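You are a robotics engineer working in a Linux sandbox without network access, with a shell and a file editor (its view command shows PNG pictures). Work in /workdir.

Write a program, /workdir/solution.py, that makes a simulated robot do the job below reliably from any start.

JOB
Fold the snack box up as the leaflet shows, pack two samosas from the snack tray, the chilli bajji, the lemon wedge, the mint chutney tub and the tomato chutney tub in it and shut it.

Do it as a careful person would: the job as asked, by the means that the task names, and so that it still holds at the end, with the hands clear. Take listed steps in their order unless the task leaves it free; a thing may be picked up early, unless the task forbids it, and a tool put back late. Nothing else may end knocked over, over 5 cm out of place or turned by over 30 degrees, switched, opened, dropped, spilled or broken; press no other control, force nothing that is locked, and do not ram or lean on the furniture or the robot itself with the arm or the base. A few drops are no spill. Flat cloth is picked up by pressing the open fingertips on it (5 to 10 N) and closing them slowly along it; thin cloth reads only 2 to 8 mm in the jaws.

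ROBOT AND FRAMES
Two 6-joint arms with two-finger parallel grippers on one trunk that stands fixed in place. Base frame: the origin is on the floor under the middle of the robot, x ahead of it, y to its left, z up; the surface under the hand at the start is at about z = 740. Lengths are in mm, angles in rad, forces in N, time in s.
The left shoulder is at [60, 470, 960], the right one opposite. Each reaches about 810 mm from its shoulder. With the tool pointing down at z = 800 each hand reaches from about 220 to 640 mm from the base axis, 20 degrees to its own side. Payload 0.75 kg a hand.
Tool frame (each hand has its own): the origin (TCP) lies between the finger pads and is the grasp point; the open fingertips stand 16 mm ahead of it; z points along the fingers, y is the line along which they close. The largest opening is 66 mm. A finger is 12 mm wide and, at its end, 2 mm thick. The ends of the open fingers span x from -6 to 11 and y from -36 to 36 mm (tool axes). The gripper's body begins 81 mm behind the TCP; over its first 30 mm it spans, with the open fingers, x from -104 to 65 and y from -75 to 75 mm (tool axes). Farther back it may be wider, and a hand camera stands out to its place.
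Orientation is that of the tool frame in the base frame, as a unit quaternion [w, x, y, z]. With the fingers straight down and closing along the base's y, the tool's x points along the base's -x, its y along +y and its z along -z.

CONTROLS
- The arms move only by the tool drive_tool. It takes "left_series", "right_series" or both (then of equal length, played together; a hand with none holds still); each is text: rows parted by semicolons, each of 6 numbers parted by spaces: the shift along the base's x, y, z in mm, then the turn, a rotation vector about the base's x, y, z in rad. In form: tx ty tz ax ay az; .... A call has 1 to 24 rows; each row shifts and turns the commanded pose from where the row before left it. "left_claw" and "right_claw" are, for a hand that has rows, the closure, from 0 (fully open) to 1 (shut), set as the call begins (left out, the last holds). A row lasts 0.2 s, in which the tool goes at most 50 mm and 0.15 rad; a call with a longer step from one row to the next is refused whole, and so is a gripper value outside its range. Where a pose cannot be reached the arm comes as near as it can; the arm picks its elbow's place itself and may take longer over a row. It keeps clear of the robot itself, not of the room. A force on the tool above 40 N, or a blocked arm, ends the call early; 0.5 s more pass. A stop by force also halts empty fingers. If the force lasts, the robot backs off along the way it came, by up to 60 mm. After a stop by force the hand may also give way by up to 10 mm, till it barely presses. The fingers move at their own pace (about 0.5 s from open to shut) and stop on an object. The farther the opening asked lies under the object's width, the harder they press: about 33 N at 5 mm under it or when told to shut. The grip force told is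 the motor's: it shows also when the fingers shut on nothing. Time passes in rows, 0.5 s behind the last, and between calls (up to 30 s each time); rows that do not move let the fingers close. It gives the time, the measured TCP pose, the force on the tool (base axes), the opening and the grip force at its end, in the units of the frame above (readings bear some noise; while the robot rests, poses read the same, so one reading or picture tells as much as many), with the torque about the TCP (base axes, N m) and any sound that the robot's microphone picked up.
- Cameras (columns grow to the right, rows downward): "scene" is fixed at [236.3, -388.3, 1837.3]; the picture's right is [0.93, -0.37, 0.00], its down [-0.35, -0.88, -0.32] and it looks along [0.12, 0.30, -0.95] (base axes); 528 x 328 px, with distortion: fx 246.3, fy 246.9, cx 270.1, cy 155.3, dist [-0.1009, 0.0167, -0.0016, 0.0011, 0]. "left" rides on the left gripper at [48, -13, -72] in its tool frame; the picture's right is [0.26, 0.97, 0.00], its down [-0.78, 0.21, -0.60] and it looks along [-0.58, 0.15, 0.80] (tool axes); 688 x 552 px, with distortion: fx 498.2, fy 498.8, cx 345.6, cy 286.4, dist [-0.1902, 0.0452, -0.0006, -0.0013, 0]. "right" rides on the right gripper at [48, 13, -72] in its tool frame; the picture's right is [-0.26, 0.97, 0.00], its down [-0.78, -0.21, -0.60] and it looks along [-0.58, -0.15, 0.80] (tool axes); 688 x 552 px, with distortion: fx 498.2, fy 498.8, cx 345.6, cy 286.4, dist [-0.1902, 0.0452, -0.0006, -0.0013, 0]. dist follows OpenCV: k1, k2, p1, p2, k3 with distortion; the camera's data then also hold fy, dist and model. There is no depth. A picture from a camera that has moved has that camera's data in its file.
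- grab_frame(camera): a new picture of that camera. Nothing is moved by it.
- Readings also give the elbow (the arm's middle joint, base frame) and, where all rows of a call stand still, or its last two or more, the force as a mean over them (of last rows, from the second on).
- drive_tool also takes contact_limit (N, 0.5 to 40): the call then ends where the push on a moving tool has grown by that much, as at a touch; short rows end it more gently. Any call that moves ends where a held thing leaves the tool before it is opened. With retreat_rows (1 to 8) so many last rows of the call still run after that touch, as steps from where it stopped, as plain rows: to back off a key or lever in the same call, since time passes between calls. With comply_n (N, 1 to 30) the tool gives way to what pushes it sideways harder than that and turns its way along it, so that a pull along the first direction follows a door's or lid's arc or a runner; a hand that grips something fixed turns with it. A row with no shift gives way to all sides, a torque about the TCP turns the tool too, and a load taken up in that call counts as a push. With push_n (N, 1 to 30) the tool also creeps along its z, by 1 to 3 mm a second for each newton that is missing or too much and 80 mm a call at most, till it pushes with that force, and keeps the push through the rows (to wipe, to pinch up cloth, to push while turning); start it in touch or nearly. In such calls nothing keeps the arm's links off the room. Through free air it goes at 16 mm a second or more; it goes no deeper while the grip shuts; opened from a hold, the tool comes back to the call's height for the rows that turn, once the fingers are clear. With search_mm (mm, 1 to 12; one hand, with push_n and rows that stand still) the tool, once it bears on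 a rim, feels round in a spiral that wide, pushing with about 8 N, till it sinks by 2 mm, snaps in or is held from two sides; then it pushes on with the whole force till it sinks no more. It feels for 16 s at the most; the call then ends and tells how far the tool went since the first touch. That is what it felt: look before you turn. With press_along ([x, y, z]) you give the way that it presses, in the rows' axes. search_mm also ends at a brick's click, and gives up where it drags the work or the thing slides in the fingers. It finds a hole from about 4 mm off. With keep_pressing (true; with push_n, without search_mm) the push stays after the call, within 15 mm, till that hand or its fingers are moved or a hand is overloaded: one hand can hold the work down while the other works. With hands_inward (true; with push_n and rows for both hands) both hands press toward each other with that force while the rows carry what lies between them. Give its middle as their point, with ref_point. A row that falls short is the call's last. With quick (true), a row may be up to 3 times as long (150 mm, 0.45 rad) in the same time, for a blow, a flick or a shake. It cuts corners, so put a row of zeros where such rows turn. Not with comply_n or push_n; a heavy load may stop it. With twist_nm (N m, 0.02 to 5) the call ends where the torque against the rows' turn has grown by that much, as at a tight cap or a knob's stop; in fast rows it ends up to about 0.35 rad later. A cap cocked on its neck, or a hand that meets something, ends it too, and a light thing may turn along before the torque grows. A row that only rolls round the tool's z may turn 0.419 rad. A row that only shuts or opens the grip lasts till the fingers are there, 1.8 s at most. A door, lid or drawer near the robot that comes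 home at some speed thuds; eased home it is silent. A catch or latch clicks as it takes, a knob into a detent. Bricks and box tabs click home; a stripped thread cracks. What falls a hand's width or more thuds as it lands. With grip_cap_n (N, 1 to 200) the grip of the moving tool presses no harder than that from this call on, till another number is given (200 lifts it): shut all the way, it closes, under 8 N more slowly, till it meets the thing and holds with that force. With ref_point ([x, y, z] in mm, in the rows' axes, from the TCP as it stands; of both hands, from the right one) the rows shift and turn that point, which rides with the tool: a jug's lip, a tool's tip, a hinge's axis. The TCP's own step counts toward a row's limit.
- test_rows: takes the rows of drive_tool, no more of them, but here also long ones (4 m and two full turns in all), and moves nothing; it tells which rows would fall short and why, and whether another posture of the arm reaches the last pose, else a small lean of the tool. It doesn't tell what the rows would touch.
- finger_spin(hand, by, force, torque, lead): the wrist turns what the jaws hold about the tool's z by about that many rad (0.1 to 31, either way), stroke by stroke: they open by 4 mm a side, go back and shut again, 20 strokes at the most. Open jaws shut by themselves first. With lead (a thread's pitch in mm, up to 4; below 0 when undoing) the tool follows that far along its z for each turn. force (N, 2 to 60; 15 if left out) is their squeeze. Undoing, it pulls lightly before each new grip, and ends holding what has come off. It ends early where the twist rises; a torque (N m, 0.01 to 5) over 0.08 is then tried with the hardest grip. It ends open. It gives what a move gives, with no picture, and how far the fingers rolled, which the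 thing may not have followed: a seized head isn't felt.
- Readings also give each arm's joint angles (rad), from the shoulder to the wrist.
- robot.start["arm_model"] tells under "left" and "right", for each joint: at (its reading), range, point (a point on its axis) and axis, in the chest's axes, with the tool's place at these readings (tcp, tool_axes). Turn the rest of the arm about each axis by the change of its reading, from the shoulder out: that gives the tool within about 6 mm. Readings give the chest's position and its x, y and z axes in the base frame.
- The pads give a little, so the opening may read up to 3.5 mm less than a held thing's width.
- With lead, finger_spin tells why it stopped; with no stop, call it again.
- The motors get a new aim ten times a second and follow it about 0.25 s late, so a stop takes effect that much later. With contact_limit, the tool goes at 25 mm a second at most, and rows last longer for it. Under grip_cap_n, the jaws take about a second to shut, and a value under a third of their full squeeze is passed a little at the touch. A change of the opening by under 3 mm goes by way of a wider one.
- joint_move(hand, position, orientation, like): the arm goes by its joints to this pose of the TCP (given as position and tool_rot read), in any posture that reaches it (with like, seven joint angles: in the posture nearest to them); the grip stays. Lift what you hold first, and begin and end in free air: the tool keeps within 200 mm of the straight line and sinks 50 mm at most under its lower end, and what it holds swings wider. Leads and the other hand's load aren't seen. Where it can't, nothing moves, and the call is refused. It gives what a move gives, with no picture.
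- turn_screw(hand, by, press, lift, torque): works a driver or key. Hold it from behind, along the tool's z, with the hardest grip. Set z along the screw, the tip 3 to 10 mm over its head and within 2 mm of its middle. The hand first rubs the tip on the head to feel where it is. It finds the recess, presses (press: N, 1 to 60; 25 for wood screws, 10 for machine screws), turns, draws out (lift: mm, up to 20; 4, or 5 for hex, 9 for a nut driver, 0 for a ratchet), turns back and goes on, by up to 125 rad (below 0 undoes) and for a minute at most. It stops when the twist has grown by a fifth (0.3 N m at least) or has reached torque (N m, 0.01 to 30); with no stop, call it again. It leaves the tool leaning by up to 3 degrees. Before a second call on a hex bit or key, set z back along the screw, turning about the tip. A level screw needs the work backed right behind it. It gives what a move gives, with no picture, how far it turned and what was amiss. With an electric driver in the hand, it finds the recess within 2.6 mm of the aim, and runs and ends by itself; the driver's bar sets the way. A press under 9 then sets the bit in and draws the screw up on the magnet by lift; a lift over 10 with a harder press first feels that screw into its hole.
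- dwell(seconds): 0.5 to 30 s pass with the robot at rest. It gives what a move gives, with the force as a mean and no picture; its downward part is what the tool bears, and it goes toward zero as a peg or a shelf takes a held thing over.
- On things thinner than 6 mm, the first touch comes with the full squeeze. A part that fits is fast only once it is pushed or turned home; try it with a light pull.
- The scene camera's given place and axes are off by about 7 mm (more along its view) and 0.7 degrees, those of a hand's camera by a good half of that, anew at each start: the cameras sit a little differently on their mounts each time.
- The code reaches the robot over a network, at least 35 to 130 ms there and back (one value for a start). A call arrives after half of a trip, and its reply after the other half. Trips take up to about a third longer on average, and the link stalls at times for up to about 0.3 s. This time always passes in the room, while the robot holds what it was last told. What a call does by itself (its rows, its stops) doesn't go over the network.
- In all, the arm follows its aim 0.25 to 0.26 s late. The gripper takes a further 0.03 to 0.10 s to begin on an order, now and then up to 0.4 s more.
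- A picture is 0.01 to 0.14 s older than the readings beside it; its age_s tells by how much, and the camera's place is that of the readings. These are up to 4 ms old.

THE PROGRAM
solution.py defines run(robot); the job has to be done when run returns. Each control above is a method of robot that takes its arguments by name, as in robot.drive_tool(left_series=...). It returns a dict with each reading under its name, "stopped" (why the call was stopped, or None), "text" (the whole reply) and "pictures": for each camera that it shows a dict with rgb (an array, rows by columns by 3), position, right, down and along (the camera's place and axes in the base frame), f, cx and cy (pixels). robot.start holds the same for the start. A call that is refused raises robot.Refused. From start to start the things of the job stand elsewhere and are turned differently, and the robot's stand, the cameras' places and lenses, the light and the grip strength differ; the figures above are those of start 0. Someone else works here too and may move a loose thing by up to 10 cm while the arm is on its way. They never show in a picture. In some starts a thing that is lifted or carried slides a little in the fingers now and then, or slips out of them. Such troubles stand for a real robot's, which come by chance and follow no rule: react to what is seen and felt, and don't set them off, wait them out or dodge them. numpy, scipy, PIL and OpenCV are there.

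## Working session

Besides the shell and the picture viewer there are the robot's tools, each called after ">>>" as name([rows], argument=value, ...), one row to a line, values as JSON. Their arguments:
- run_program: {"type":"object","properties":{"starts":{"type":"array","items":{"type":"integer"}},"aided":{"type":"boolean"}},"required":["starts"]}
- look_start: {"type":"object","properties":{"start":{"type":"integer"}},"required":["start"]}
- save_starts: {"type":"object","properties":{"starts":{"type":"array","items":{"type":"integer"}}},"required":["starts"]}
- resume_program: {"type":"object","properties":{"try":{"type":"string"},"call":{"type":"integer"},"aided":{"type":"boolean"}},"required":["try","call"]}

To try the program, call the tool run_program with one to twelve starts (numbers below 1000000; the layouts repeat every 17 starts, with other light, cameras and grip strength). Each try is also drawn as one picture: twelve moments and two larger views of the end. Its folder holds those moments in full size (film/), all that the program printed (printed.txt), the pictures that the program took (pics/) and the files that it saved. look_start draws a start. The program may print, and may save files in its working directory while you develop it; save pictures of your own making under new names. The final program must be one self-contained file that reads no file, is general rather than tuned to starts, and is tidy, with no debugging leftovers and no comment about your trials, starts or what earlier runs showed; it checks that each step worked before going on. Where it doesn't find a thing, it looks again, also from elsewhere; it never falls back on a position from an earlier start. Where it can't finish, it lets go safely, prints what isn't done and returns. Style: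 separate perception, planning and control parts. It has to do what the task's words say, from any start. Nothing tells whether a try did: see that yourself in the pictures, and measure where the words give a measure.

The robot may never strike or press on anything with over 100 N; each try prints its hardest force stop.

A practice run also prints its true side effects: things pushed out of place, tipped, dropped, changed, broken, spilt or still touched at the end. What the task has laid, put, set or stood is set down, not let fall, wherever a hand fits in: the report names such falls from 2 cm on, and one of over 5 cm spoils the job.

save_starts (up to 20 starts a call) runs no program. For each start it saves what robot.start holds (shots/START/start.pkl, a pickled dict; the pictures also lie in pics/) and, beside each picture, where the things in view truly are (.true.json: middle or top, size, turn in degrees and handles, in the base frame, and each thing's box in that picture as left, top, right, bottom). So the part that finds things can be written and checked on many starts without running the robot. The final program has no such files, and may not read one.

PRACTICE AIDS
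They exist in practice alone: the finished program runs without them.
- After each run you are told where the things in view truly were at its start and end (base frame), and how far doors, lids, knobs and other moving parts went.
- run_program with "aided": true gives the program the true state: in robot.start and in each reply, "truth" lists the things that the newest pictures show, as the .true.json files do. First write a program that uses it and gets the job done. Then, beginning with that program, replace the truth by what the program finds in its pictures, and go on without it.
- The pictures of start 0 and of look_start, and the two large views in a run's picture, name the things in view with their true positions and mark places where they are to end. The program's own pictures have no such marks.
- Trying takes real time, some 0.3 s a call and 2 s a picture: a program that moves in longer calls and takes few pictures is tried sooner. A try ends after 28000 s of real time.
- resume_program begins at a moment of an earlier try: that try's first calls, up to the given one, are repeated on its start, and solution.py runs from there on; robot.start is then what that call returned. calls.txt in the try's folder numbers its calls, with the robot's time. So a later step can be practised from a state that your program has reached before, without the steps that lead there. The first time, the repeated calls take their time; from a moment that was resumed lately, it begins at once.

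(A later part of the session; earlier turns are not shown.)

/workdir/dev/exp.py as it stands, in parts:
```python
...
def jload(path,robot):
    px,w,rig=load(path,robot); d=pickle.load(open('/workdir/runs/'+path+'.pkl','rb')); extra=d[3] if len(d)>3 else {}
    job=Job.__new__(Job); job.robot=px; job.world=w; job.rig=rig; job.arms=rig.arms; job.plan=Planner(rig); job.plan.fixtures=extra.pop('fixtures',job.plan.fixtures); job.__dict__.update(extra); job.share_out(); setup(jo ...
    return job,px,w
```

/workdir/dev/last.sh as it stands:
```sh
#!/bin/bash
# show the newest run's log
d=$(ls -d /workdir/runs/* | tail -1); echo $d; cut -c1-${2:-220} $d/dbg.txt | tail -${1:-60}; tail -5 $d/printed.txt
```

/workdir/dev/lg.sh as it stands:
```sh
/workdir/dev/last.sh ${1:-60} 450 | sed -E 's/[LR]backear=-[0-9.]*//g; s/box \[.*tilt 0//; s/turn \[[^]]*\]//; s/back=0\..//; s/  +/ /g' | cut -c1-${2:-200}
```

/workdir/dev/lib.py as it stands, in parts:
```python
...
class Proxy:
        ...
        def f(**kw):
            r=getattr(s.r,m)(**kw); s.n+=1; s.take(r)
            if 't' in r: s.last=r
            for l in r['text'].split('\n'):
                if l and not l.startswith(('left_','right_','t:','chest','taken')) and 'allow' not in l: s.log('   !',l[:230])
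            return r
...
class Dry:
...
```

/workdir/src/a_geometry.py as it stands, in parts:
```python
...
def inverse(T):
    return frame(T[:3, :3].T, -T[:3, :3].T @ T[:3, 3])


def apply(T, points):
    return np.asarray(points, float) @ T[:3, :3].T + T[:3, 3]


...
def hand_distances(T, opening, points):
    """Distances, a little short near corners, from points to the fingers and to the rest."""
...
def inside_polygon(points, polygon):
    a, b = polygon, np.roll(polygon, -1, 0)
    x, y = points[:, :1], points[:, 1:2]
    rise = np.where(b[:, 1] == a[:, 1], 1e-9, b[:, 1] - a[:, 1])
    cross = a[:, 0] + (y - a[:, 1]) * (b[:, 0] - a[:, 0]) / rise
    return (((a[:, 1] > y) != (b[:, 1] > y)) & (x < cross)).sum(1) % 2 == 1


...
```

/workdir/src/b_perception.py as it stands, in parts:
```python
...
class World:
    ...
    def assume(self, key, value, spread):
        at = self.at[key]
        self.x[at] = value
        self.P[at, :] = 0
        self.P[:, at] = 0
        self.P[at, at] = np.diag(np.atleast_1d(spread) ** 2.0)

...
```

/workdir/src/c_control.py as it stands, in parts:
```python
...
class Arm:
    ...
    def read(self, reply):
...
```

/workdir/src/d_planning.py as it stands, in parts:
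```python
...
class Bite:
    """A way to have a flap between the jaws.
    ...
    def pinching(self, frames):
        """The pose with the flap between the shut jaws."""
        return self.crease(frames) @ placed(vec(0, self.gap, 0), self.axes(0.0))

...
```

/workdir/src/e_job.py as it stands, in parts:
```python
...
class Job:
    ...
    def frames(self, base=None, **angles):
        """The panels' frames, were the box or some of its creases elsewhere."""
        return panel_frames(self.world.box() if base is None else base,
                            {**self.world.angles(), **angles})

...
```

```bash
cd /workdir; dev/lg.sh 60 300
```

```text
/workdir/runs/033_start8
[276] a | walltop=76.3 inner=102.6 front=89.6 Rfrontear=89.6 Rside=88.6
[277] ! heard: click, click
[277] F5 l tip [90.2 1.7 51.1] err [1.2 1.7 1.1] ex [-0.7 -0.9 -6.5] w 0.0 sq 24.0
[278] b5 | walltop=81.0 inner=98.1 front=90.0 Rfrontear=90.1 Rside=88.8
[278] []
[279] F10 l tip [90.4 1.7 51.1] err [1.4 1.7 1.1] ex [ -0.7 -0.8 -11.5] w 0.0 sq 24.5
[280] b10 | walltop=81.5 inner=97.6 front=89.5 Rfrontear=89.6 Rside=88.8
[280] []
[281] F15 l tip [90.5 1.8 51. ] err [1.5 1.8 1. ] ex [ -0.6 -0.9 -16.5] w 0.0 sq 23.6
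[282] b15 | walltop=81.5 inner=97.6 front=89.5 Rfrontear=89.6 Rside=88.8
[282] []
[283] F20 l tip [90.6 1.7 50.7] err [1.6 1.7 0.7] ex [ -0.5 -0.6 -21. ] w 0.0 sq 24.8
[284] b20 | walltop=82.6 inner=96.5 front=89.5 Rfrontear=89.6 Rside=88.8
[284] []
[285] F26 l tip [90.3 1.5 50.1] err [1.3 1.5 0.1] ex [ 0.2 0.1 -25.8] w 0.0 sq 24.1
[286] b26 | walltop=87.3 front=89.4 inner=91.9 Rfrontear=89.6 Rside=89.0
[286] []
[288] b99 | walltop=90.1 front=89.4 inner=89.0 Rfrontear=89.6 Rside=89.2
[290] c | walltop=90.2 front=89.4 inner=89.0 Rfrontear=89.6 Rside=89.2
[293] look left 293 [27 19] err [-0.8 -0.6] 0.5 | front=90.0 top=70.0 inner=108.9 side+=89.0 frontear+=90.0 backear+=-6.0 side-=88.8 frontear-=89.7 | | walltop=90.1 Rside=89.2 Lside=89.2 inner=89.0 front=89.4
[293] checkpoint front
```

```bash
cd /workdir; cat > dev/w1.py <<'E'
exec(open('/workdir/dev/exp.py').read()); os.chdir('/tmp')
job,px,w=jload('033_start8/front',Dry())
for n in CREASES: w.assume(n,rad({'back':53,'lid':0,'flap':0,'wing+':0,'wing-':0}.get(n,90)),.01)
dense=lambda o:np.c_[(lambda g:g[inside_polygon(g,o)])(np.mgrid[-370:200:3,-150:150:3].reshape(2,-1).T.astype(float))]
D={n:np.c_[dense(PANELS[n].outline),np.full(len(dense(PANELS[n].outline)),CARD/2)] for n in ('lid','flap','wing+','wing-')}
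def clear(b,ang,others):
    F=job.frames(**{b.name:rad(ang)}); T=b.pinching(F); pts=np.vstack([apply(F[n],D[n]) for n in others]); f,r=hand_distances(T,3,pts); return f.min()-1.45,r.min()-1.45
for wing in ('wing+',):
    p=PANELS[wing]; s=-np.sign(p.axis[0]); print(p.pivot,p.axis)
    for ang in (140,150):
      res=[]
      for X,gap,sl,fl in product((-285,-292,-298,-303),(18,22,26,30,33),(50,60,70,80,90),(1,-1)):
        b=Bite(wing,(X-p.pivot[0])*p.axis[0],0,0,fl,gap)
        for sg in (1,-1):
            b.slant=sg*rad(sl)
            if (inverse(job.frames()['lid'])@b.pinching(job.frames()))[0,2]>0: break
        res.append((*np.round(clear(b,ang,['lid','flap']),1),X,gap,sl*sg,fl))
      for g in (18,22,26,30,33): print(ang,sorted([r for r in res if r[3]==g],key=lambda r:-min(r[:2]))[:2])
E
python3 dev/w1.py | sed 's/np.float64//g'
```

```text
[-236.3    92.1     1.45] [ 1.  0. -0.]
140 [((-0.7), (-2.5), -303, 18, 60, -1), ((-0.1), (-3.6), -303, 18, 50, 1)]
140 [((1.4), (-0.8), -303, 22, 60, -1), ((2.1), (-1.8), -303, 22, 50, 1)]
140 [((3.1), (0.4), -303, 26, 60, -1), ((4.1), (-0.6), -303, 26, 50, 1)]
140 [((4.9), (1.2), -303, 30, 60, -1), ((1.1), (1.2), -303, 30, 60, 1)]
140 [((6.2), (2.7), -303, 33, 60, -1), ((2.3), (2.7), -303, 33, 60, 1)]
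150 [((-5.7), (-5.8), -303, 18, 50, 1), ((-2.8), (-6.6), -303, 18, 50, -1)]
150 [((-4.3), (-4.9), -303, 22, 50, 1), ((-4.0), (-5.6), -303, 22, 60, -1)]
150 [((-2.7), (-3.9), -303, 26, 50, 1), ((-3.3), (-4.9), -303, 26, 60, -1)]
150 [((-1.1), (-3.9), -303, 30, 50, 1), ((-2.0), (-3.9), -303, 30, 60, -1)]
150 [((-0.5), (-2.7), -303, 33, 60, -1), ((-3.5), (-2.7), -303, 33, 60, 1)]
```

```bash
cd /workdir; ls; wc -l src/*.py dev/*.py; cat solution.py; cat dev/exp.py; cat dev/dry.sh dev/lg.sh
```

```text
dev
pics
runs
shots
solution.py
src
start0
v
  311 src/a_geometry.py
  379 src/b_perception.py
  180 src/c_control.py
  208 src/d_planning.py
  251 src/e_job.py
   14 dev/c1.py
    6 dev/c2.py
   28 dev/cam.py
   25 dev/e1.py
   24 dev/e2.py
   24 dev/exp.py
   17 dev/f1.py
   12 dev/f2.py
   63 dev/f3.py
   10 dev/g1.py
   14 dev/id1.py
   21 dev/id2.py
   23 dev/id3.py
   10 dev/id4.py
   40 dev/kin.py
   90 dev/lib.py
   65 dev/o1.py
   20 dev/piv.py
   16 dev/r1.py
   12 dev/sh.py
   14 dev/t1.py
   16 dev/top.py
   18 dev/w1.py
 1911 total
exec(open('/workdir/dev/exp.py').read())
def run(robot):
    job,px,w=jload('032_start8/front',robot); L,R=job.arms['left'],job.arms['right']
    B=w.box(); Rb=B[:3,:3]; R.follow([R.target()],push=[0,0,-15])
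    f=max((1,-1),key=lambda f:job.plan.room('left',[B@placed(vec(90,0,52),oriented(-EZ,f*EY))],0,job.plan.other_arm('left')))
    P=lambda x,z: B@placed(vec(x,0,z),oriented(-EZ,f*EY))
    job.travel(L,P(89,66),0); L.settle(P(89,66)); snap(px,L,'a')
    for F in (5,10,15,20,26):
        L.follow([P(89,50)],30,push=-F*EZ); where(px,L,'F%d'%F); snap(px,L,'b%d'%F); px.log([(k,v) for k,v in px.last.items() if 'sound' in k])
    px.dwell(seconds=5); snap(px,L,'b99'); job.let_go(L); snap(px,L,'c'); px.dwell(seconds=20); job.look_at(L,apply(B,[80,0,20]),rad(90),200); jdump('front',job)
exec(open('/workdir/dev/lib.py').read())
def truth_now(px):
    return px.state()
def setup(job,px):
    global trace
    job.count=0
    def trace(tag,o=None,*more):
        w=job.world
        if isinstance(o,View):
            job.count+=1; name='%03d'%px.n; save(name,o); s=getattr(o,'seen',{})
            if 'snack box' in px.truth and not hasattr(job,'offset'): job.offset=w.box()@inverse(frame(rot_z(truebox(px)[2]),[*truebox(px)[:2],740]))
            d=''
            if 'snack box' in px.fresh:
                t=truebox(px); E=inverse(job.offset@frame(rot_z(t[2]),[*t[:2],740]))@w.box(); d='err %s %.1f'%(E[:2,3].round(1),np.degrees(np.arctan2(E[1,0],E[0,0])))
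            px.log(tag,o.camera,name,np.sum(list(s.values()),0),d,'|',' '.join('%s=%.1f'%(n.replace(' ',''),np.degrees(a)) for n,a in w.angles().items() if abs(a)>.02),'|',px.state(),*more)
        elif isinstance(o,Arm): where(px,o,tag)
        else: px.log(tag,o,*more)
def jdump(name,job):
    extra={k:v for k,v in job.__dict__.items() if k not in('robot','world','rig','arms','plan','front','back')}; extra['fixtures']=job.plan.fixtures
    dump(name,job.robot,job.rig,**extra)
def jload(path,robot):
    px,w,rig=load(path,robot); d=pickle.load(open('/workdir/runs/'+path+'.pkl','rb')); extra=d[3] if len(d)>3 else {}
    job=Job.__new__(Job); job.robot=px; job.world=w; job.rig=rig; job.arms=rig.arms; job.plan=Planner(rig); job.plan.fixtures=extra.pop('fixtures',job.plan.fixtures); job.__dict__.update(extra); job.share_out(); setup(job,px)
    return job,px,w
cd /workdir; python3 -c "exec(open('solution.py').read()); dry()" 2>&1 | tail -${1:-50}
/workdir/dev/last.sh ${1:-60} 450 | sed -E 's/[LR]backear=-[0-9.]*//g; s/box \[.*tilt 0//; s/turn \[[^]]*\]//; s/back=0\..//; s/  +/ /g' | cut -c1-${2:-200}
```

```bash
cd /workdir; cat src/a_geometry.py src/b_perception.py
```

```text
"""Fold a roll-end snack box, pack it and shut it with two soft arms.

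The file has five parts: geometry (arms, cameras, the box), perception, control,
planning (poses and paths) and the job itself.  Lengths are in mm, angles in rad
unless a name or a comment says degrees.
"""
from itertools import product

import cv2
import numpy as np
from scipy.ndimage import map_coordinates
from scipy.spatial import ConvexHull
from scipy.spatial.transform import Rotation

# ======================================================================================
# Geometry
# ======================================================================================

HANDS = ("left", "right")
SIDE = {"left": -1, "right": 1}
OTHER = {"left": "right", "right": "left"}
TABLE_Z = 740.0
EX, EY, EZ = np.eye(3)
rad = np.radians


class Trouble(Exception):
    """A step that could not be done."""


def vec(*values):
    return np.array(values, float)


def unit(v):
    return np.asarray(v, float) / np.linalg.norm(v)


def wrap(angle):
    return (angle + np.pi) % (2 * np.pi) - np.pi


def rot_y(a):
    c, s = np.cos(a), np.sin(a)
    return np.array([[c, 0, s], [0, 1.0, 0], [-s, 0, c]])


def rot_z(a):
    c, s = np.cos(a), np.sin(a)
    return np.array([[c, -s, 0], [s, c, 0], [0, 0, 1.0]])


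def rot(rotvec):
    return cv2.Rodrigues(np.asarray(rotvec, float))[0]


def rotvec(R):
    return Rotation.from_matrix(R).as_rotvec()


def frame(R=None, p=(0, 0, 0)):
    T = np.eye(4)
    if R is not None:
        T[:3, :3] = R
    T[:3, 3] = p
    return T


def inverse(T):
    return frame(T[:3, :3].T, -T[:3, :3].T @ T[:3, 3])


def apply(T, points):
    return np.asarray(points, float) @ T[:3, :3].T + T[:3, 3]


def turned_about(point, turn):
    R = rot(turn)
    return frame(R, point - R @ point)


def step_between(A, B):
    """Shift and rotation vector, in base axes, that take pose A to pose B."""
    return B[:3, 3] - A[:3, 3], rotvec(B[:3, :3] @ A[:3, :3].T)


def blend(A, B, u):
    shift, turn = step_between(A, B)
    return frame(rot(turn * u) @ A[:3, :3], A[:3, 3] + shift * u)


# ---- arms ----------------------------------------------------------------------------

UPPER_ARM = vec(60, 0, 300)
FOREARM = 300.0
WRIST_TO_TCP = 200.0
OPEN = 66.0                     # largest opening of the jaws
TIP = vec(3.5, 0, 16)           # the middle between the fingertips, in the tool frame


def shoulder(hand):
    return vec(60, -470 * SIDE[hand], 960)


def arm_chain(hand, q):
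    """Tool pose, and a point and the axis of each of the six joints."""
    s = SIDE[hand]
    waist = rot_z(s * q[0])
    upper = waist @ rot_y(q[1])
    fore = upper @ rot_y(q[2])
    rolled = fore @ rot_z(s * q[3])
    pitched = rolled @ rot_y(q[4])
    R = pitched @ rot_z(s * q[5])
    top = shoulder(hand)
    elbow = top + upper @ UPPER_ARM
    wrist = elbow + fore[:, 2] * FOREARM
    points = np.array([top, top, elbow, wrist, wrist, wrist])
    axes = np.array([s * EZ, waist[:, 1], waist[:, 1], s * fore[:, 2], rolled[:, 1],
                     s * pitched[:, 2]])
    return frame(R, wrist + R[:, 2] * WRIST_TO_TCP), points, axes


def forward(hand, q):
    return arm_chain(hand, q)[0]


def joints_for(hand, T):
    """Joint angles for a tool pose (elbow up, wrist not flipped), or None out of reach."""
    s = SIDE[hand]
    wrist = T[:3, 3] - WRIST_TO_TCP * T[:3, 2] - shoulder(hand)
    heading, out = np.arctan2(wrist[1], wrist[0]), np.hypot(wrist[0], wrist[1])
    upper, skew = np.linalg.norm(UPPER_ARM), np.arctan2(UPPER_ARM[0], UPPER_ARM[2])
    c = (wrist @ wrist - upper ** 2 - FOREARM ** 2) / (2 * upper * FOREARM)
    if abs(c) > 1:
        return None
    bend = np.arccos(c)
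    lift = np.arctan2(out, wrist[2]) - np.arctan2(FOREARM * np.sin(bend), upper + FOREARM * c)
    M = (rot_z(heading) @ rot_y(lift + bend)).T @ T[:3, :3]
    return vec(s * heading, lift - skew, bend + skew, s * np.arctan2(M[1, 2], M[0, 2]),
               np.arccos(np.clip(M[2, 2], -1, 1)), s * np.arctan2(M[2, 1], -M[2, 0]))


# ---- hands ---------------------------------------------------------------------------

def block(x, y, z):
    return np.array([(a, b, c) for a in x for b in y for c in z], float)


FINGER = vec((8.7, 0, 16), (8.7, 2, 16), (-1, 0, 16), (-1, 2, 16), (17, 4, -24), (17, 19.5, -24),
             (-21, 5.5, -40), (-21, 26, -40), (-30, 8, -62), (15, 30, -48))
CARRIAGE = block((-25, 25), (6, 32), (-72, -46))
PALM = [block((-19, 19), (-75, 75), (-95, -72)), block((-37, 31), (-40, 40), (-95, -72)),
        block((-65, 20), (-22, 22), (-135, -95)), block((-116, -65), (-24, 24), (-135, -93)),
        block((20, 65), (-24, 24), (-92, -66)), block((-32, 32), (-32, 32), (-225, -130))]
HULLS = [ConvexHull(piece).equations for piece in [FINGER, CARRIAGE] + PALM]
Q_LOW = vec(-3.0, -1.75, 0.14, -2.9, 0.25, -3.0)
Q_HIGH = vec(3.0, 1.17, 3.0, 2.9, 2.1, 3.0)


def hand_corners(opening):
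    jaw = np.vstack([FINGER, CARRIAGE]) + [0, opening / 2, 0]
    return np.vstack([jaw, jaw * [1, -1, 1]] + PALM)


def hand_distances(T, opening, points):
    """Distances, a little short near corners, from points to the fingers and to the rest."""
    local = apply(inverse(T), points)
    jaw = np.c_[local[:, 0], abs(local[:, 1]) - opening / 2, local[:, 2]]
    gaps = [((jaw if i < 2 else local) @ hull[:, :3].T + hull[:, 3]).max(1)
            for i, hull in enumerate(HULLS)]
    return gaps[0], np.min(gaps[1:], 0)


def body_clearance(T, opening):
    """How far the hand stays from the space that the robot keeps free round its own base."""
    corners = apply(T, hand_corners(opening))
    return np.maximum(corners[:, 0] - 185, corners[:, 2] - 828).min()


# ---- cameras -------------------------------------------------------------------------

class Lens:
    def __init__(self, picture):
        self.focal = vec(picture["f"], picture.get("fy", picture["f"]))
        self.centre = vec(picture["cx"], picture["cy"])
        self.dist = np.asarray(picture.get("dist", np.zeros(5)), float)
        self.size = vec(*picture["rgb"].shape[1::-1])
        self.field = np.linalg.norm(self.rays([[0, 0], self.size])[:, :2], axis=1).max()

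    def pixels(self, Q):
        """Pixels of points given in the camera's frame."""
        depth = np.maximum(Q[..., 2], 1e-3)
        x, y = Q[..., 0] / depth, Q[..., 1] / depth
        k1, k2, p1, p2, k3 = self.dist
        r2 = np.minimum(x * x + y * y, 2.5)
        scale = 1 + r2 * (k1 + r2 * (k2 + r2 * k3))
        u = x * scale + 2 * p1 * x * y + p2 * (r2 + 2 * x * x)
        v = y * scale + 2 * p2 * x * y + p1 * (r2 + 2 * y * y)
        return np.stack([u, v], -1) * self.focal + self.centre

    def rays(self, pixels):
        K = np.array([[self.focal[0], 0, self.centre[0]], [0, self.focal[1], self.centre[1]],
                      [0, 0, 1]])
        flat = cv2.undistortPointsIter(np.asarray(pixels, float).reshape(-1, 1, 2), K, self.dist,
                                       None, None, (cv2.TERM_CRITERIA_COUNT, 15, 0))[:, 0]
        return np.c_[flat, np.ones(len(flat))]

    def shows(self, Q, margin=4):
        uv = self.pixels(Q)
        return ((Q[..., 2] > 10) & (np.hypot(Q[..., 0], Q[..., 1]) < self.field * Q[..., 2])
                & (uv > margin).all(-1) & (uv < self.size - 1 - margin).all(-1))


def given_camera_pose(picture):
    u, _, v = np.linalg.svd(np.array([picture["right"], picture["down"], picture["along"]]).T)
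    return frame(u @ v, picture["position"])


# ---- the box -------------------------------------------------------------------------
# Box frame: origin on the table under the middle of the floor panel, x toward the front
# (the double wall), z up.  A name ending in + or - is the panel on that side in y.

CARD = 2.9
HALF = 96.6                     # from the middle of the floor to its creases
WALL = 48.2


class Panel:
    """A flat piece of the blank; its outline begins and ends at its crease."""

    def __init__(self, parent, outline, creased=()):
        self.parent = parent
        self.outline = np.array(outline, float)
        self.creased = creased          # outline segments that carry another panel
        a, b = self.outline[0], self.outline[-1]
        self.pivot = np.r_[(a + b) / 2, CARD / 2]
        along = np.r_[unit(b - a), 0]
        out = np.cross(EZ, along)
        self.out = out * np.sign(out[:2] @ (self.outline.mean(0) - a))
        self.axis = np.cross(self.out, EZ)


def _both_halves(half):
    return list(half) + [(x, -y) for x, y in reversed(half)]


def _blank():
    panels = {
        "floor": Panel(None, _both_halves([(-HALF, HALF), (HALF, HALF)]), (0, 1, 2)),
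        "front": Panel("floor", _both_halves([(HALF, HALF), (144.6, HALF)]), (1,)),
        "top": Panel("front", _both_halves([(144.6, 94), (151.5, 94)]), (1,)),
        "inner": Panel("top", _both_halves([(151.5, 94), (195.4, 91.1), (195.4, 69),
                                            (198.3, 67.5), (198.3, 36.5), (195.4, 35)])),
        "back": Panel("floor", _both_halves([(-HALF, HALF), (-144.8, HALF)]), (1,)),
        "lid": Panel("back", _both_halves([(-144.8, 92.1), (-327.9, 92.1)]), (0, 1, 2)),
        "flap": Panel("lid", _both_halves([(-327.9, 87), (-366.9, 75.4)])),
    }
    for sign, s in (("+", 1), ("-", -1)):
        def mirrored(points):
            return [(x, s * y) for x, y in points]
        panels["side" + sign] = Panel("floor", mirrored(
            [(93.3, HALF), (93.3, 144.9), (-93.3, 144.9), (-93.3, HALF)]), (0, 2))
        panels["front ear" + sign] = Panel("side" + sign, mirrored(
            [(93.3, 98.5), (151.2, 98.5), (151.2, 133), (131.3, 142.9), (93.3, 142.9)]))
        panels["back ear" + sign] = Panel("side" + sign, mirrored(
            [(-93.3, 99), (-150.3, 99), (-150.3, 132.8), (-130, 142.9), (-93.3, 142.9)]))
        panels["wing" + sign] = Panel("lid", mirrored(
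            [(-151.5, 92.1), (-153.2, 98.2), (-158.8, 107.3), (-168, 116), (-180, 123.6),
             (-195.3, 132), (-305.7, 132), (-321.1, 92.1)]))
    return panels


PANELS = _blank()
CREASES = [name for name in PANELS if name != "floor"]
SLOTS = [np.array([(85.7, 34 * s), (90.2, 34 * s), (90.2, 70 * s), (85.7, 70 * s)])
         for s in (1, -1)]


def panel_frames(base, angles):
    """For each panel, the transform from its flat place in the box frame to where it is."""
    frames = {"floor": base}
    for name in CREASES:
        panel = PANELS[name]
        frames[name] = frames[panel.parent] @ turned_about(panel.pivot,
                                                           panel.axis * angles.get(name, 0.0))
    return frames


def lineage(name):
    return [] if name == "floor" else [name] + lineage(PANELS[name].parent)


def inside_polygon(points, polygon):
    a, b = polygon, np.roll(polygon, -1, 0)
    x, y = points[:, :1], points[:, 1:2]
    rise = np.where(b[:, 1] == a[:, 1], 1e-9, b[:, 1] - a[:, 1])
    cross = a[:, 0] + (y - a[:, 1]) * (b[:, 0] - a[:, 0]) / rise
    return (((a[:, 1] > y) != (b[:, 1] > y)) & (x < cross)).sum(1) % 2 == 1


def ray_hits(frames, origin, directions):
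    """Distances, in units of each direction, to every panel (inf where it is missed)."""
    hits = np.full((len(frames), len(directions)), np.inf)
    for i, (name, T) in enumerate(frames.items()):
        start = apply(inverse(T), origin)
        d = directions @ T[:3, :3]
        face = CARD if start[2] > CARD / 2 else 0.0
        t = (face - start[2]) / np.where(abs(d[:, 2]) < 1e-9, 1e-9, d[:, 2])
        ok = (t > 0) & inside_polygon(start[:2] + d[:, :2] * t[:, None], PANELS[name].outline)
        hits[i, ok] = t[ok]
    return hits


# ======================================================================================
# Perception
# ======================================================================================

class View:
    """One picture, with the maps that the fits use."""

    def __init__(self, camera, picture, q=None, opening=OPEN):
        self.camera, self.q, self.opening = camera, q, opening
        self.lens = Lens(picture)
        self.rgb = np.asarray(picture["rgb"])
        smooth = cv2.GaussianBlur(self.rgb.astype(np.float32), (0, 0), 0.8)
        self.smooth = smooth
        self.tan = np.log((smooth[..., 0] + 25) / (smooth[..., 2] + 25))
        self.light = np.log(smooth.mean(2) + 25)
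        size = 3 if camera == "scene" else 9
        dark = (smooth.max(2) < 62) & (self.tan < 0.3)
        dark = cv2.morphologyEx(dark.astype(np.uint8), cv2.MORPH_OPEN, np.ones((size, size)))
        self.hidden = cv2.dilate(dark, np.ones((size + 2, size + 2)))


def sample(image, pixels, order=1):
    return map_coordinates(image, [pixels[..., 1], pixels[..., 0]], order=order, mode="nearest")


def strongest_steps(response, count):
    """Sub-pixel places (from the middle) and heights of the highest peaks in each row."""
    middle = response[:, 1:-1]
    peaks = np.where((middle >= response[:, :-2]) & (middle > response[:, 2:]), middle, 0)
    best = np.argsort(-peaks, axis=1)[:, :count]
    a, b, c = (np.take_along_axis(response, best + k, 1) for k in (0, 1, 2))
    place = best + 1 - response.shape[1] // 2 + np.clip(
        0.5 * (a - c) / np.minimum(a - 2 * b + c, -1e-9), -0.5, 0.5)
    return place, np.take_along_axis(peaks, best, 1)


def nominal_mount(hand):
    s = SIDE[hand]
    along = unit([-0.5775, -0.153 * s, 0.802])
    right = vec(-0.256 * s, 0.9667, 0)
    right = unit(right - along * (along @ right))
    return frame(np.array([right, np.cross(along, right), along]).T, [48.4, 12.8 * s, -72.3])


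def finger_edges(opening):
    """Points on the fingers' outlines (tool frame), directions along them and into them."""
    points, along, into = [], [], []
    for s in (-1, 1):
        def at(x, y, z):
            return vec(x, s * (opening / 2 + y), z)
        for a, b, first, last in ((at(-1.05, 0, 16), at(-21.15, 5.5, -40), 0.1, 0.9),
                                  (at(8.7, 2, 16), at(16.05, 17.5, -20), 0.06, 0.75),
                                  (at(8.7, 0, 16), at(-1.05, 0, 16), 0.2, 0.8)):
            for u in np.linspace(first, last, 10):
                p = a + u * (b - a)
                points.append(p)
                along.append(unit(b - a))
                into.append(at(2, 2 + 0.15 * (16 - p[2]), p[2] - 6) - p)
    return np.array(points), np.array(along), np.array(into)


def outline_samples(spacing):
    """Points along the cut edges of the blank: panel, flat place, outward direction, weight."""
    rows = []
    shapes = [(name, p.outline, [i for i in range(len(p.outline) - 1) if i not in p.creased], 1)
              for name, p in PANELS.items()] + [("floor", slot, range(4), -1) for slot in SLOTS]
    for name, outline, segments, solid in shapes:
        for i in segments:
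            a, b = outline[i], outline[(i + 1) % len(outline)]
            length = np.linalg.norm(b - a)
            if length < 8:
                continue
            out = vec(b[1] - a[1], a[0] - b[0]) / length
            if inside_polygon(((a + b) / 2 + out * 0.5)[None], outline)[0] == (solid > 0):
                out = -out
            count = max(2, int(length / spacing))
            for u in np.linspace(2.5 / length, 1 - 2.5 / length, count):
                rows.append((name, a + u * (b - a), out, min(1.0, 4 / count)))
    names, places, outs, weights = zip(*rows)
    return np.array(names), np.array(places), np.array(outs), np.array(weights)


EDGE_PANEL, EDGE_PLACE, EDGE_OUT, EDGE_WEIGHT = outline_samples(6.0)


class World:
    """A Kalman filter over the box, its creases, the arms' errors and the cameras' mounts."""

    LOCAL = vec(0.8, 0.8, 0.8, 0.003, 0.003, 0.003)     # what the arm model leaves unexplained

    def __init__(self, scene_picture):
        spreads = {"box": [300, 300, 3], "scene": [7, 7, 10, 0.012, 0.012, 0.012]}
        for hand in HANDS:
            spreads[hand, "joints"] = rad([1, 1, 1, 2.5, 2.5, 3])
            spreads[hand, "stand"] = [1.5, 1.5, 1.2, 0.002, 0.002, 0.002]
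            spreads[hand, "local"] = self.LOCAL
            spreads[hand, "mount"] = [3.5, 3.5, 3.5, 0.005, 0.005, 0.005]
        spreads.update({name: [1e-4] for name in CREASES})
        self.at, first = {}, 0
        for key, spread in spreads.items():
            self.at[key] = slice(first, first + len(spread))
            first += len(spread)
        self.x = np.zeros(first)
        self.P = np.diag(np.concatenate(list(spreads.values())) ** 2)
        self.scene = given_camera_pose(scene_picture)
        self.last_seen_from = {}

    # ---- what the state says ---------------------------------------------------------

    def _nudge(self, key):
        v = self.x[self.at[key]]
        return frame(rot(v[3:]), v[:3])

    def _stand(self, hand):
        middle = frame(p=(420, 0, TABLE_Z))
        return middle @ self._nudge((hand, "stand")) @ inverse(middle)

    def box(self):
        x, y, yaw = self.x[self.at["box"]]
        return frame(rot_z(yaw), (x, y, TABLE_Z))

    def angle(self, name):
        return self.x[self.at[name]][0]

    def angles(self):
        return {name: self.angle(name) for name in CREASES}

    def frames(self):
        return panel_frames(self.box(), self.angles())

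    def spread(self, key):
        return np.sqrt(np.diag(self.P)[self.at[key]])

    def tool(self, hand, q):
        """Where the tool truly is when the joints read q."""
        return (self._stand(hand) @ forward(hand, q + self.x[self.at[hand, "joints"]])
                @ self._nudge((hand, "local")))

    def readings_for(self, hand, T):
        """What the joints read when the tool truly is at T (None out of reach)."""
        q = joints_for(hand, inverse(self._stand(hand)) @ T @ inverse(self._nudge((hand, "local"))))
        return None if q is None else q - self.x[self.at[hand, "joints"]]

    def mount(self, hand):
        v, nominal = self.x[self.at[hand, "mount"]], nominal_mount(hand)
        return frame(rot(v[3:]) @ nominal[:3, :3], nominal[:3, 3] + v[:3])

    def camera(self, view):
        if view.camera == "scene":
            v = self.x[self.at["scene"]]
            return frame(rot(v[3:]) @ self.scene[:3, :3], self.scene[:3, 3] + v[:3])
        return self.tool(view.camera, view.q) @ self.mount(view.camera)

    # ---- changes that the robot knows of ---------------------------------------------

    def assume(self, key, value, spread):
        at = self.at[key]
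        self.x[at] = value
        self.P[at, :] = 0
        self.P[:, at] = 0
        self.P[at, at] = np.diag(np.atleast_1d(spread) ** 2.0)

    def loosen(self, key, spread):
        self.P[self.at[key], self.at[key]] += np.diag(np.atleast_1d(spread) ** 2.0)

    def _arm_moved(self, view):
        T, before = forward(view.camera, view.q), self.last_seen_from.get(view.camera)
        self.last_seen_from[view.camera] = T
        if before is not None:
            shift, turn = step_between(before, T)
            keep = 0.95 * np.exp(-np.linalg.norm(shift) / 200 - np.linalg.norm(turn))
            at = self.at[view.camera, "local"]
            self.x[at] *= keep
            self.P[at, :] *= keep
            self.P[:, at] *= keep
            self.loosen((view.camera, "local"), self.LOCAL * np.sqrt(1 - keep ** 2))

    # ---- derivatives -----------------------------------------------------------------

    def _camera_jacobian(self, view, points, gradient):
        """Change of gradient . (point as the camera sees it) with each state."""
        J = np.zeros((len(points), len(self.x)))

        def rigid(key, centre, axes):
            J[:, self.at[key]] = -np.c_[gradient @ axes, np.cross(points - centre, gradient) @ axes]

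        eye = self.camera(view)[:3, 3]
        if view.camera == "scene":
            rigid("scene", eye, np.eye(3))
            return J
        hand = view.camera
        tool, joints, axes = arm_chain(hand, view.q + self.x[self.at[hand, "joints"]])
        rigid((hand, "stand"), vec(420, 0, TABLE_Z), np.eye(3))
        rigid((hand, "local"), tool[:3, 3], tool[:3, :3])
        rigid((hand, "mount"), eye, tool[:3, :3])
        J[:, self.at[hand, "joints"]] = -np.array(
            [np.cross(points - p, gradient) @ a for p, a in zip(joints, axes)]).T
        return J

    def _box_jacobian(self, frames, panels, points, gradient):
        J = np.zeros((len(points), len(self.x)))
        J[:, self.at["box"]] = np.c_[gradient[:, :2],
                                     np.cross(points - frames["floor"][:3, 3], gradient)[:, 2]]
        for name in set(panels):
            rows = panels == name
            for crease in lineage(name):
                T, panel = frames[crease], PANELS[crease]
                J[rows, self.at[crease].start] = (
                    np.cross(points[rows] - apply(T, panel.pivot), gradient[rows])
                    @ (T[:3, :3] @ panel.axis))
        return J

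    # ---- fitting edges ---------------------------------------------------------------

    def _fit(self, measure, widest):
        """Iterated update from edge searches; gives the last search and which points agree."""
        x0, P0 = self.x.copy(), self.P.copy()
        found = None
        for reach in [r for r in (60, 40, 26, 16, 10, 6, 4) if r <= widest]:
            found = measure(P0, reach)
            if found is None:
                self.x = x0
                return None, None
            J, places, heights, noise, weight = (found[k] for k in
                                                 ("J", "places", "heights", "noise", "weight"))
            start = self.x.copy()
            for tolerance in (reach / 2, reach / 4, reach / 6):
                miss = places - (J @ (self.x - start))[:, None]
                scale = np.maximum(noise, tolerance)[:, None]
                belief = heights / (1 + (miss / scale) ** 2)
                pick = belief.argmax(1)[:, None]
                w = weight * np.take_along_axis(belief, pick, 1)[:, 0] / scale[:, 0] ** 2
                target = np.take_along_axis(places, pick, 1)[:, 0] + J @ (start - x0)
                P = np.linalg.solve(np.eye(len(x0)) + P0 @ (J.T * w) @ J, P0)
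                self.x = x0 + P @ (J.T @ (w * target))
        self.P = (P + P.T) / 2
        miss = abs(places - (J @ (self.x - start))[:, None])
        return found, ((miss < 2 * noise[:, None]) & (heights > 0.3)).any(1)

    @staticmethod
    def _across(view, Q, along, outward):
        """Pixels of edge points (camera frame), outward normals and their gradients."""
        uv = view.lens.pixels(Q)
        tangent = view.lens.pixels(Q + 0.3 * along) - uv
        normal = np.c_[-tangent[:, 1], tangent[:, 0]]
        normal /= np.maximum(np.linalg.norm(normal, axis=1, keepdims=True), 1e-9)
        side = (normal * (view.lens.pixels(Q + 0.3 * outward) - uv)).sum(1)
        normal *= np.where(side < 0, -1, 1)[:, None]
        gradient = np.array([((view.lens.pixels(Q + 0.1 * e) - uv) * normal).sum(1) / 0.1
                             for e in np.eye(3)]).T
        return uv, normal, gradient

    def see_fingers(self, view):
        """Find the camera's place on the hand from the fingers' outlines; gives the share seen."""
        hand = view.camera
        points, along, into = finger_edges(view.opening)

        def measure(_, reach):
            C = self.mount(hand)
            R = C[:3, :3]
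            uv, normal, gradient = self._across(view, apply(inverse(C), points), along @ R, -into @ R)
            line = uv[:, None] + np.arange(-reach, reach + 1)[None, :, None] * normal[:, None]
            profile = sample(view.light, line)
            darkest = np.percentile(sample(view.light, uv - 0.0 * normal), 10)
            response = np.gradient(profile, axis=1) * (np.roll(profile, 3, 1) < darkest + 0.7)
            places, heights = strongest_steps(response, 3)
            gradient = gradient @ R.T
            J = np.zeros((len(points), len(self.x)))
            J[:, self.at[hand, "mount"]] = -np.c_[gradient, np.cross(points - C[:3, 3], gradient)]
            return dict(J=J, places=places, heights=np.clip(heights / 0.1 - 0.3, 0, 1),
                        noise=np.full(len(points), 0.6), weight=np.full(len(points), 0.3))

        _, agree = self._fit(measure, 60)
        return agree.mean()

    def _own_fingers(self, view):
        """Mask of the part of a hand's picture that its own fingers cover."""
        mask = np.zeros(view.light.shape, np.uint8)
        to_camera = inverse(self.mount(view.camera))
        for s in (-1, 1):
            corners = FINGER * [1, s, 1] + [0, s * view.opening / 2, 0]
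            pairs = (corners[:, None] + corners[None]).reshape(-1, 3) / 2
            uv = view.lens.pixels(apply(to_camera, pairs))
            cv2.fillConvexPoly(mask, cv2.convexHull(np.clip(uv, -2000, 2000).astype(np.int32)), 1)
        return cv2.dilate(mask, np.ones((9, 9)))

    def _box_edges(self, view, frames):
        """The cut edges that this view should show, each on the face turned to the camera."""
        C = self.camera(view)
        eye = C[:3, 3]
        points, outward, along = (np.zeros((len(EDGE_PANEL), 3)) for _ in range(3))
        facing = np.zeros(len(EDGE_PANEL))
        for name, T in frames.items():
            rows = EDGE_PANEL == name
            count = rows.sum()
            height = apply(inverse(T), eye)[2] - CARD / 2
            points[rows] = apply(T, np.c_[EDGE_PLACE[rows], np.full(count, CARD * (height > 0))])
            outward[rows] = np.c_[EDGE_OUT[rows], np.zeros(count)] @ T[:3, :3].T
            along[rows] = np.cross(T[:3, 2], outward[rows])
            facing[rows] = abs(height) / np.linalg.norm(points[rows] - eye, axis=1)
        Q = apply(inverse(C), points)
        ok = view.lens.shows(Q) & (facing > 0.12)
        ok[ok] = ray_hits(frames, eye, (points - 0.3 * outward - eye)[ok]).min(0) > 1 - 2 / Q[ok, 2]
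        R = C[:3, :3]
        uv, normal, gradient = self._across(view, Q[ok], along[ok] @ R, outward[ok] @ R)
        if not ok.any():
            return None
        beyond = view.lens.rays(uv + normal * (3 * view.lens.focal[0] / Q[ok, 2:] + 1)) @ R.T
        on_card = np.isfinite(ray_hits(frames, eye, beyond).min(0))
        return dict(panels=EDGE_PANEL[ok], points=points[ok], uv=uv, normal=normal,
                    gradient=gradient @ R.T, on_card=on_card, weight=EDGE_WEIGHT[ok],
                    depth=Q[ok, 2])

    def see_box(self, view):
        """Update from one picture; gives, for each panel, the edge points sought and found."""
        hidden = view.hidden
        if view.camera != "scene":
            self._arm_moved(view)
            hidden = hidden | self._own_fingers(view)

        def measure(P0, reach):
            frames = self.frames()
            e = self._box_edges(view, frames)
            if e is None:
                return None
            J = (self._camera_jacobian(view, e["points"], e["gradient"])
                 + self._box_jacobian(frames, e["panels"], e["points"], e["gradient"]))
            offsets = np.arange(-reach, reach + 1)
            line = e["uv"][:, None] + offsets[None, :, None] * e["normal"][:, None]
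            free = (sample(hidden, line, 0) == 0) & (line > 1).all(2) & (line < view.lens.size - 2).all(2)
            tan_drop = -np.gradient(sample(view.tan, line), axis=1) / 0.06
            light_step = abs(np.gradient(sample(view.light, line), axis=1)) / 0.05
            response = np.where(e["on_card"][:, None], light_step * (reach <= 6), tan_drop)
            expected = np.sqrt(((J @ P0) * J).sum(1))
            response *= free & (abs(offsets) <= 3.5 * expected[:, None] + 4)
            places, heights = strongest_steps(response, 3)
            noise = np.hypot(0.4, np.where(e["on_card"], 0.8, 0.4) * view.lens.focal[0] / e["depth"])
            clear = free[:, max(0, reach - 3):reach + 4].all(1)
            e.update(J=J, places=places, heights=np.clip(heights - 0.4, 0, 1), noise=noise,
                     weight=e["weight"] * np.where(e["on_card"], 0.3, 1), clear=clear)
            return e

        found, agree = self._fit(measure, 10 if view.camera == "scene" else 60)
        view.edges, view.agree = found, agree
        if found is None:
            return {}
        sought = found["clear"] & ~found["on_card"]
        return {name: (int((sought & (found["panels"] == name)).sum()),
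                       int((sought & agree & (found["panels"] == name)).sum()))
                for name in PANELS}


def find_blank(world, view):
    """Coarse place (x, y, yaw) of the flat blank in the scene picture, and how well it fits."""
    cell = 5.0
    X, Y = np.meshgrid(np.arange(-250, 1150, cell), np.arange(-900, 900, cell))
    Q = apply(inverse(world.camera(view)), np.stack([X, Y, np.full(X.shape, TABLE_Z + CARD)], -1))
    uv = view.lens.pixels(Q)
    seen = view.lens.shows(Q, 1) & (sample(view.hidden, uv, 0) == 0)
    tan = sample(view.tan, uv)
    near = seen & (abs(X - 450) < 220) & (abs(Y) < 420)
    low, high = np.percentile(tan[near], [15, 92])
    evidence = (np.clip((tan - (low + high) / 2) / (high - low) * 4, -1, 1) * seen).astype(np.float32)
    best, half = (-np.inf, None), 84
    for yaw in rad(np.arange(0, 360, 3)):
        shape = np.zeros((2 * half + 1,) * 2, np.uint8)
        for panel in PANELS.values():
            corners = panel.outline @ rot_z(yaw)[:2, :2].T / cell + half
            cv2.fillPoly(shape, [np.round(corners * 16).astype(np.int32)], 1, shift=4)
        ring = cv2.dilate(shape, np.ones((9, 9))) - shape
        rim = shape - cv2.erode(shape, np.ones((9, 9)))
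        template = (0.3 * shape + rim - 1.3 * ring).astype(np.float32)
        score = cv2.matchTemplate(evidence, template / abs(template).sum(), cv2.TM_CCORR)
        row, col = np.unravel_index(score.argmax(), score.shape)
        if score[row, col] > best[0]:
            best = score[row, col], vec(X[0, col + half], Y[row + half, 0], wrap(yaw))
    return best[1], best[0]
```

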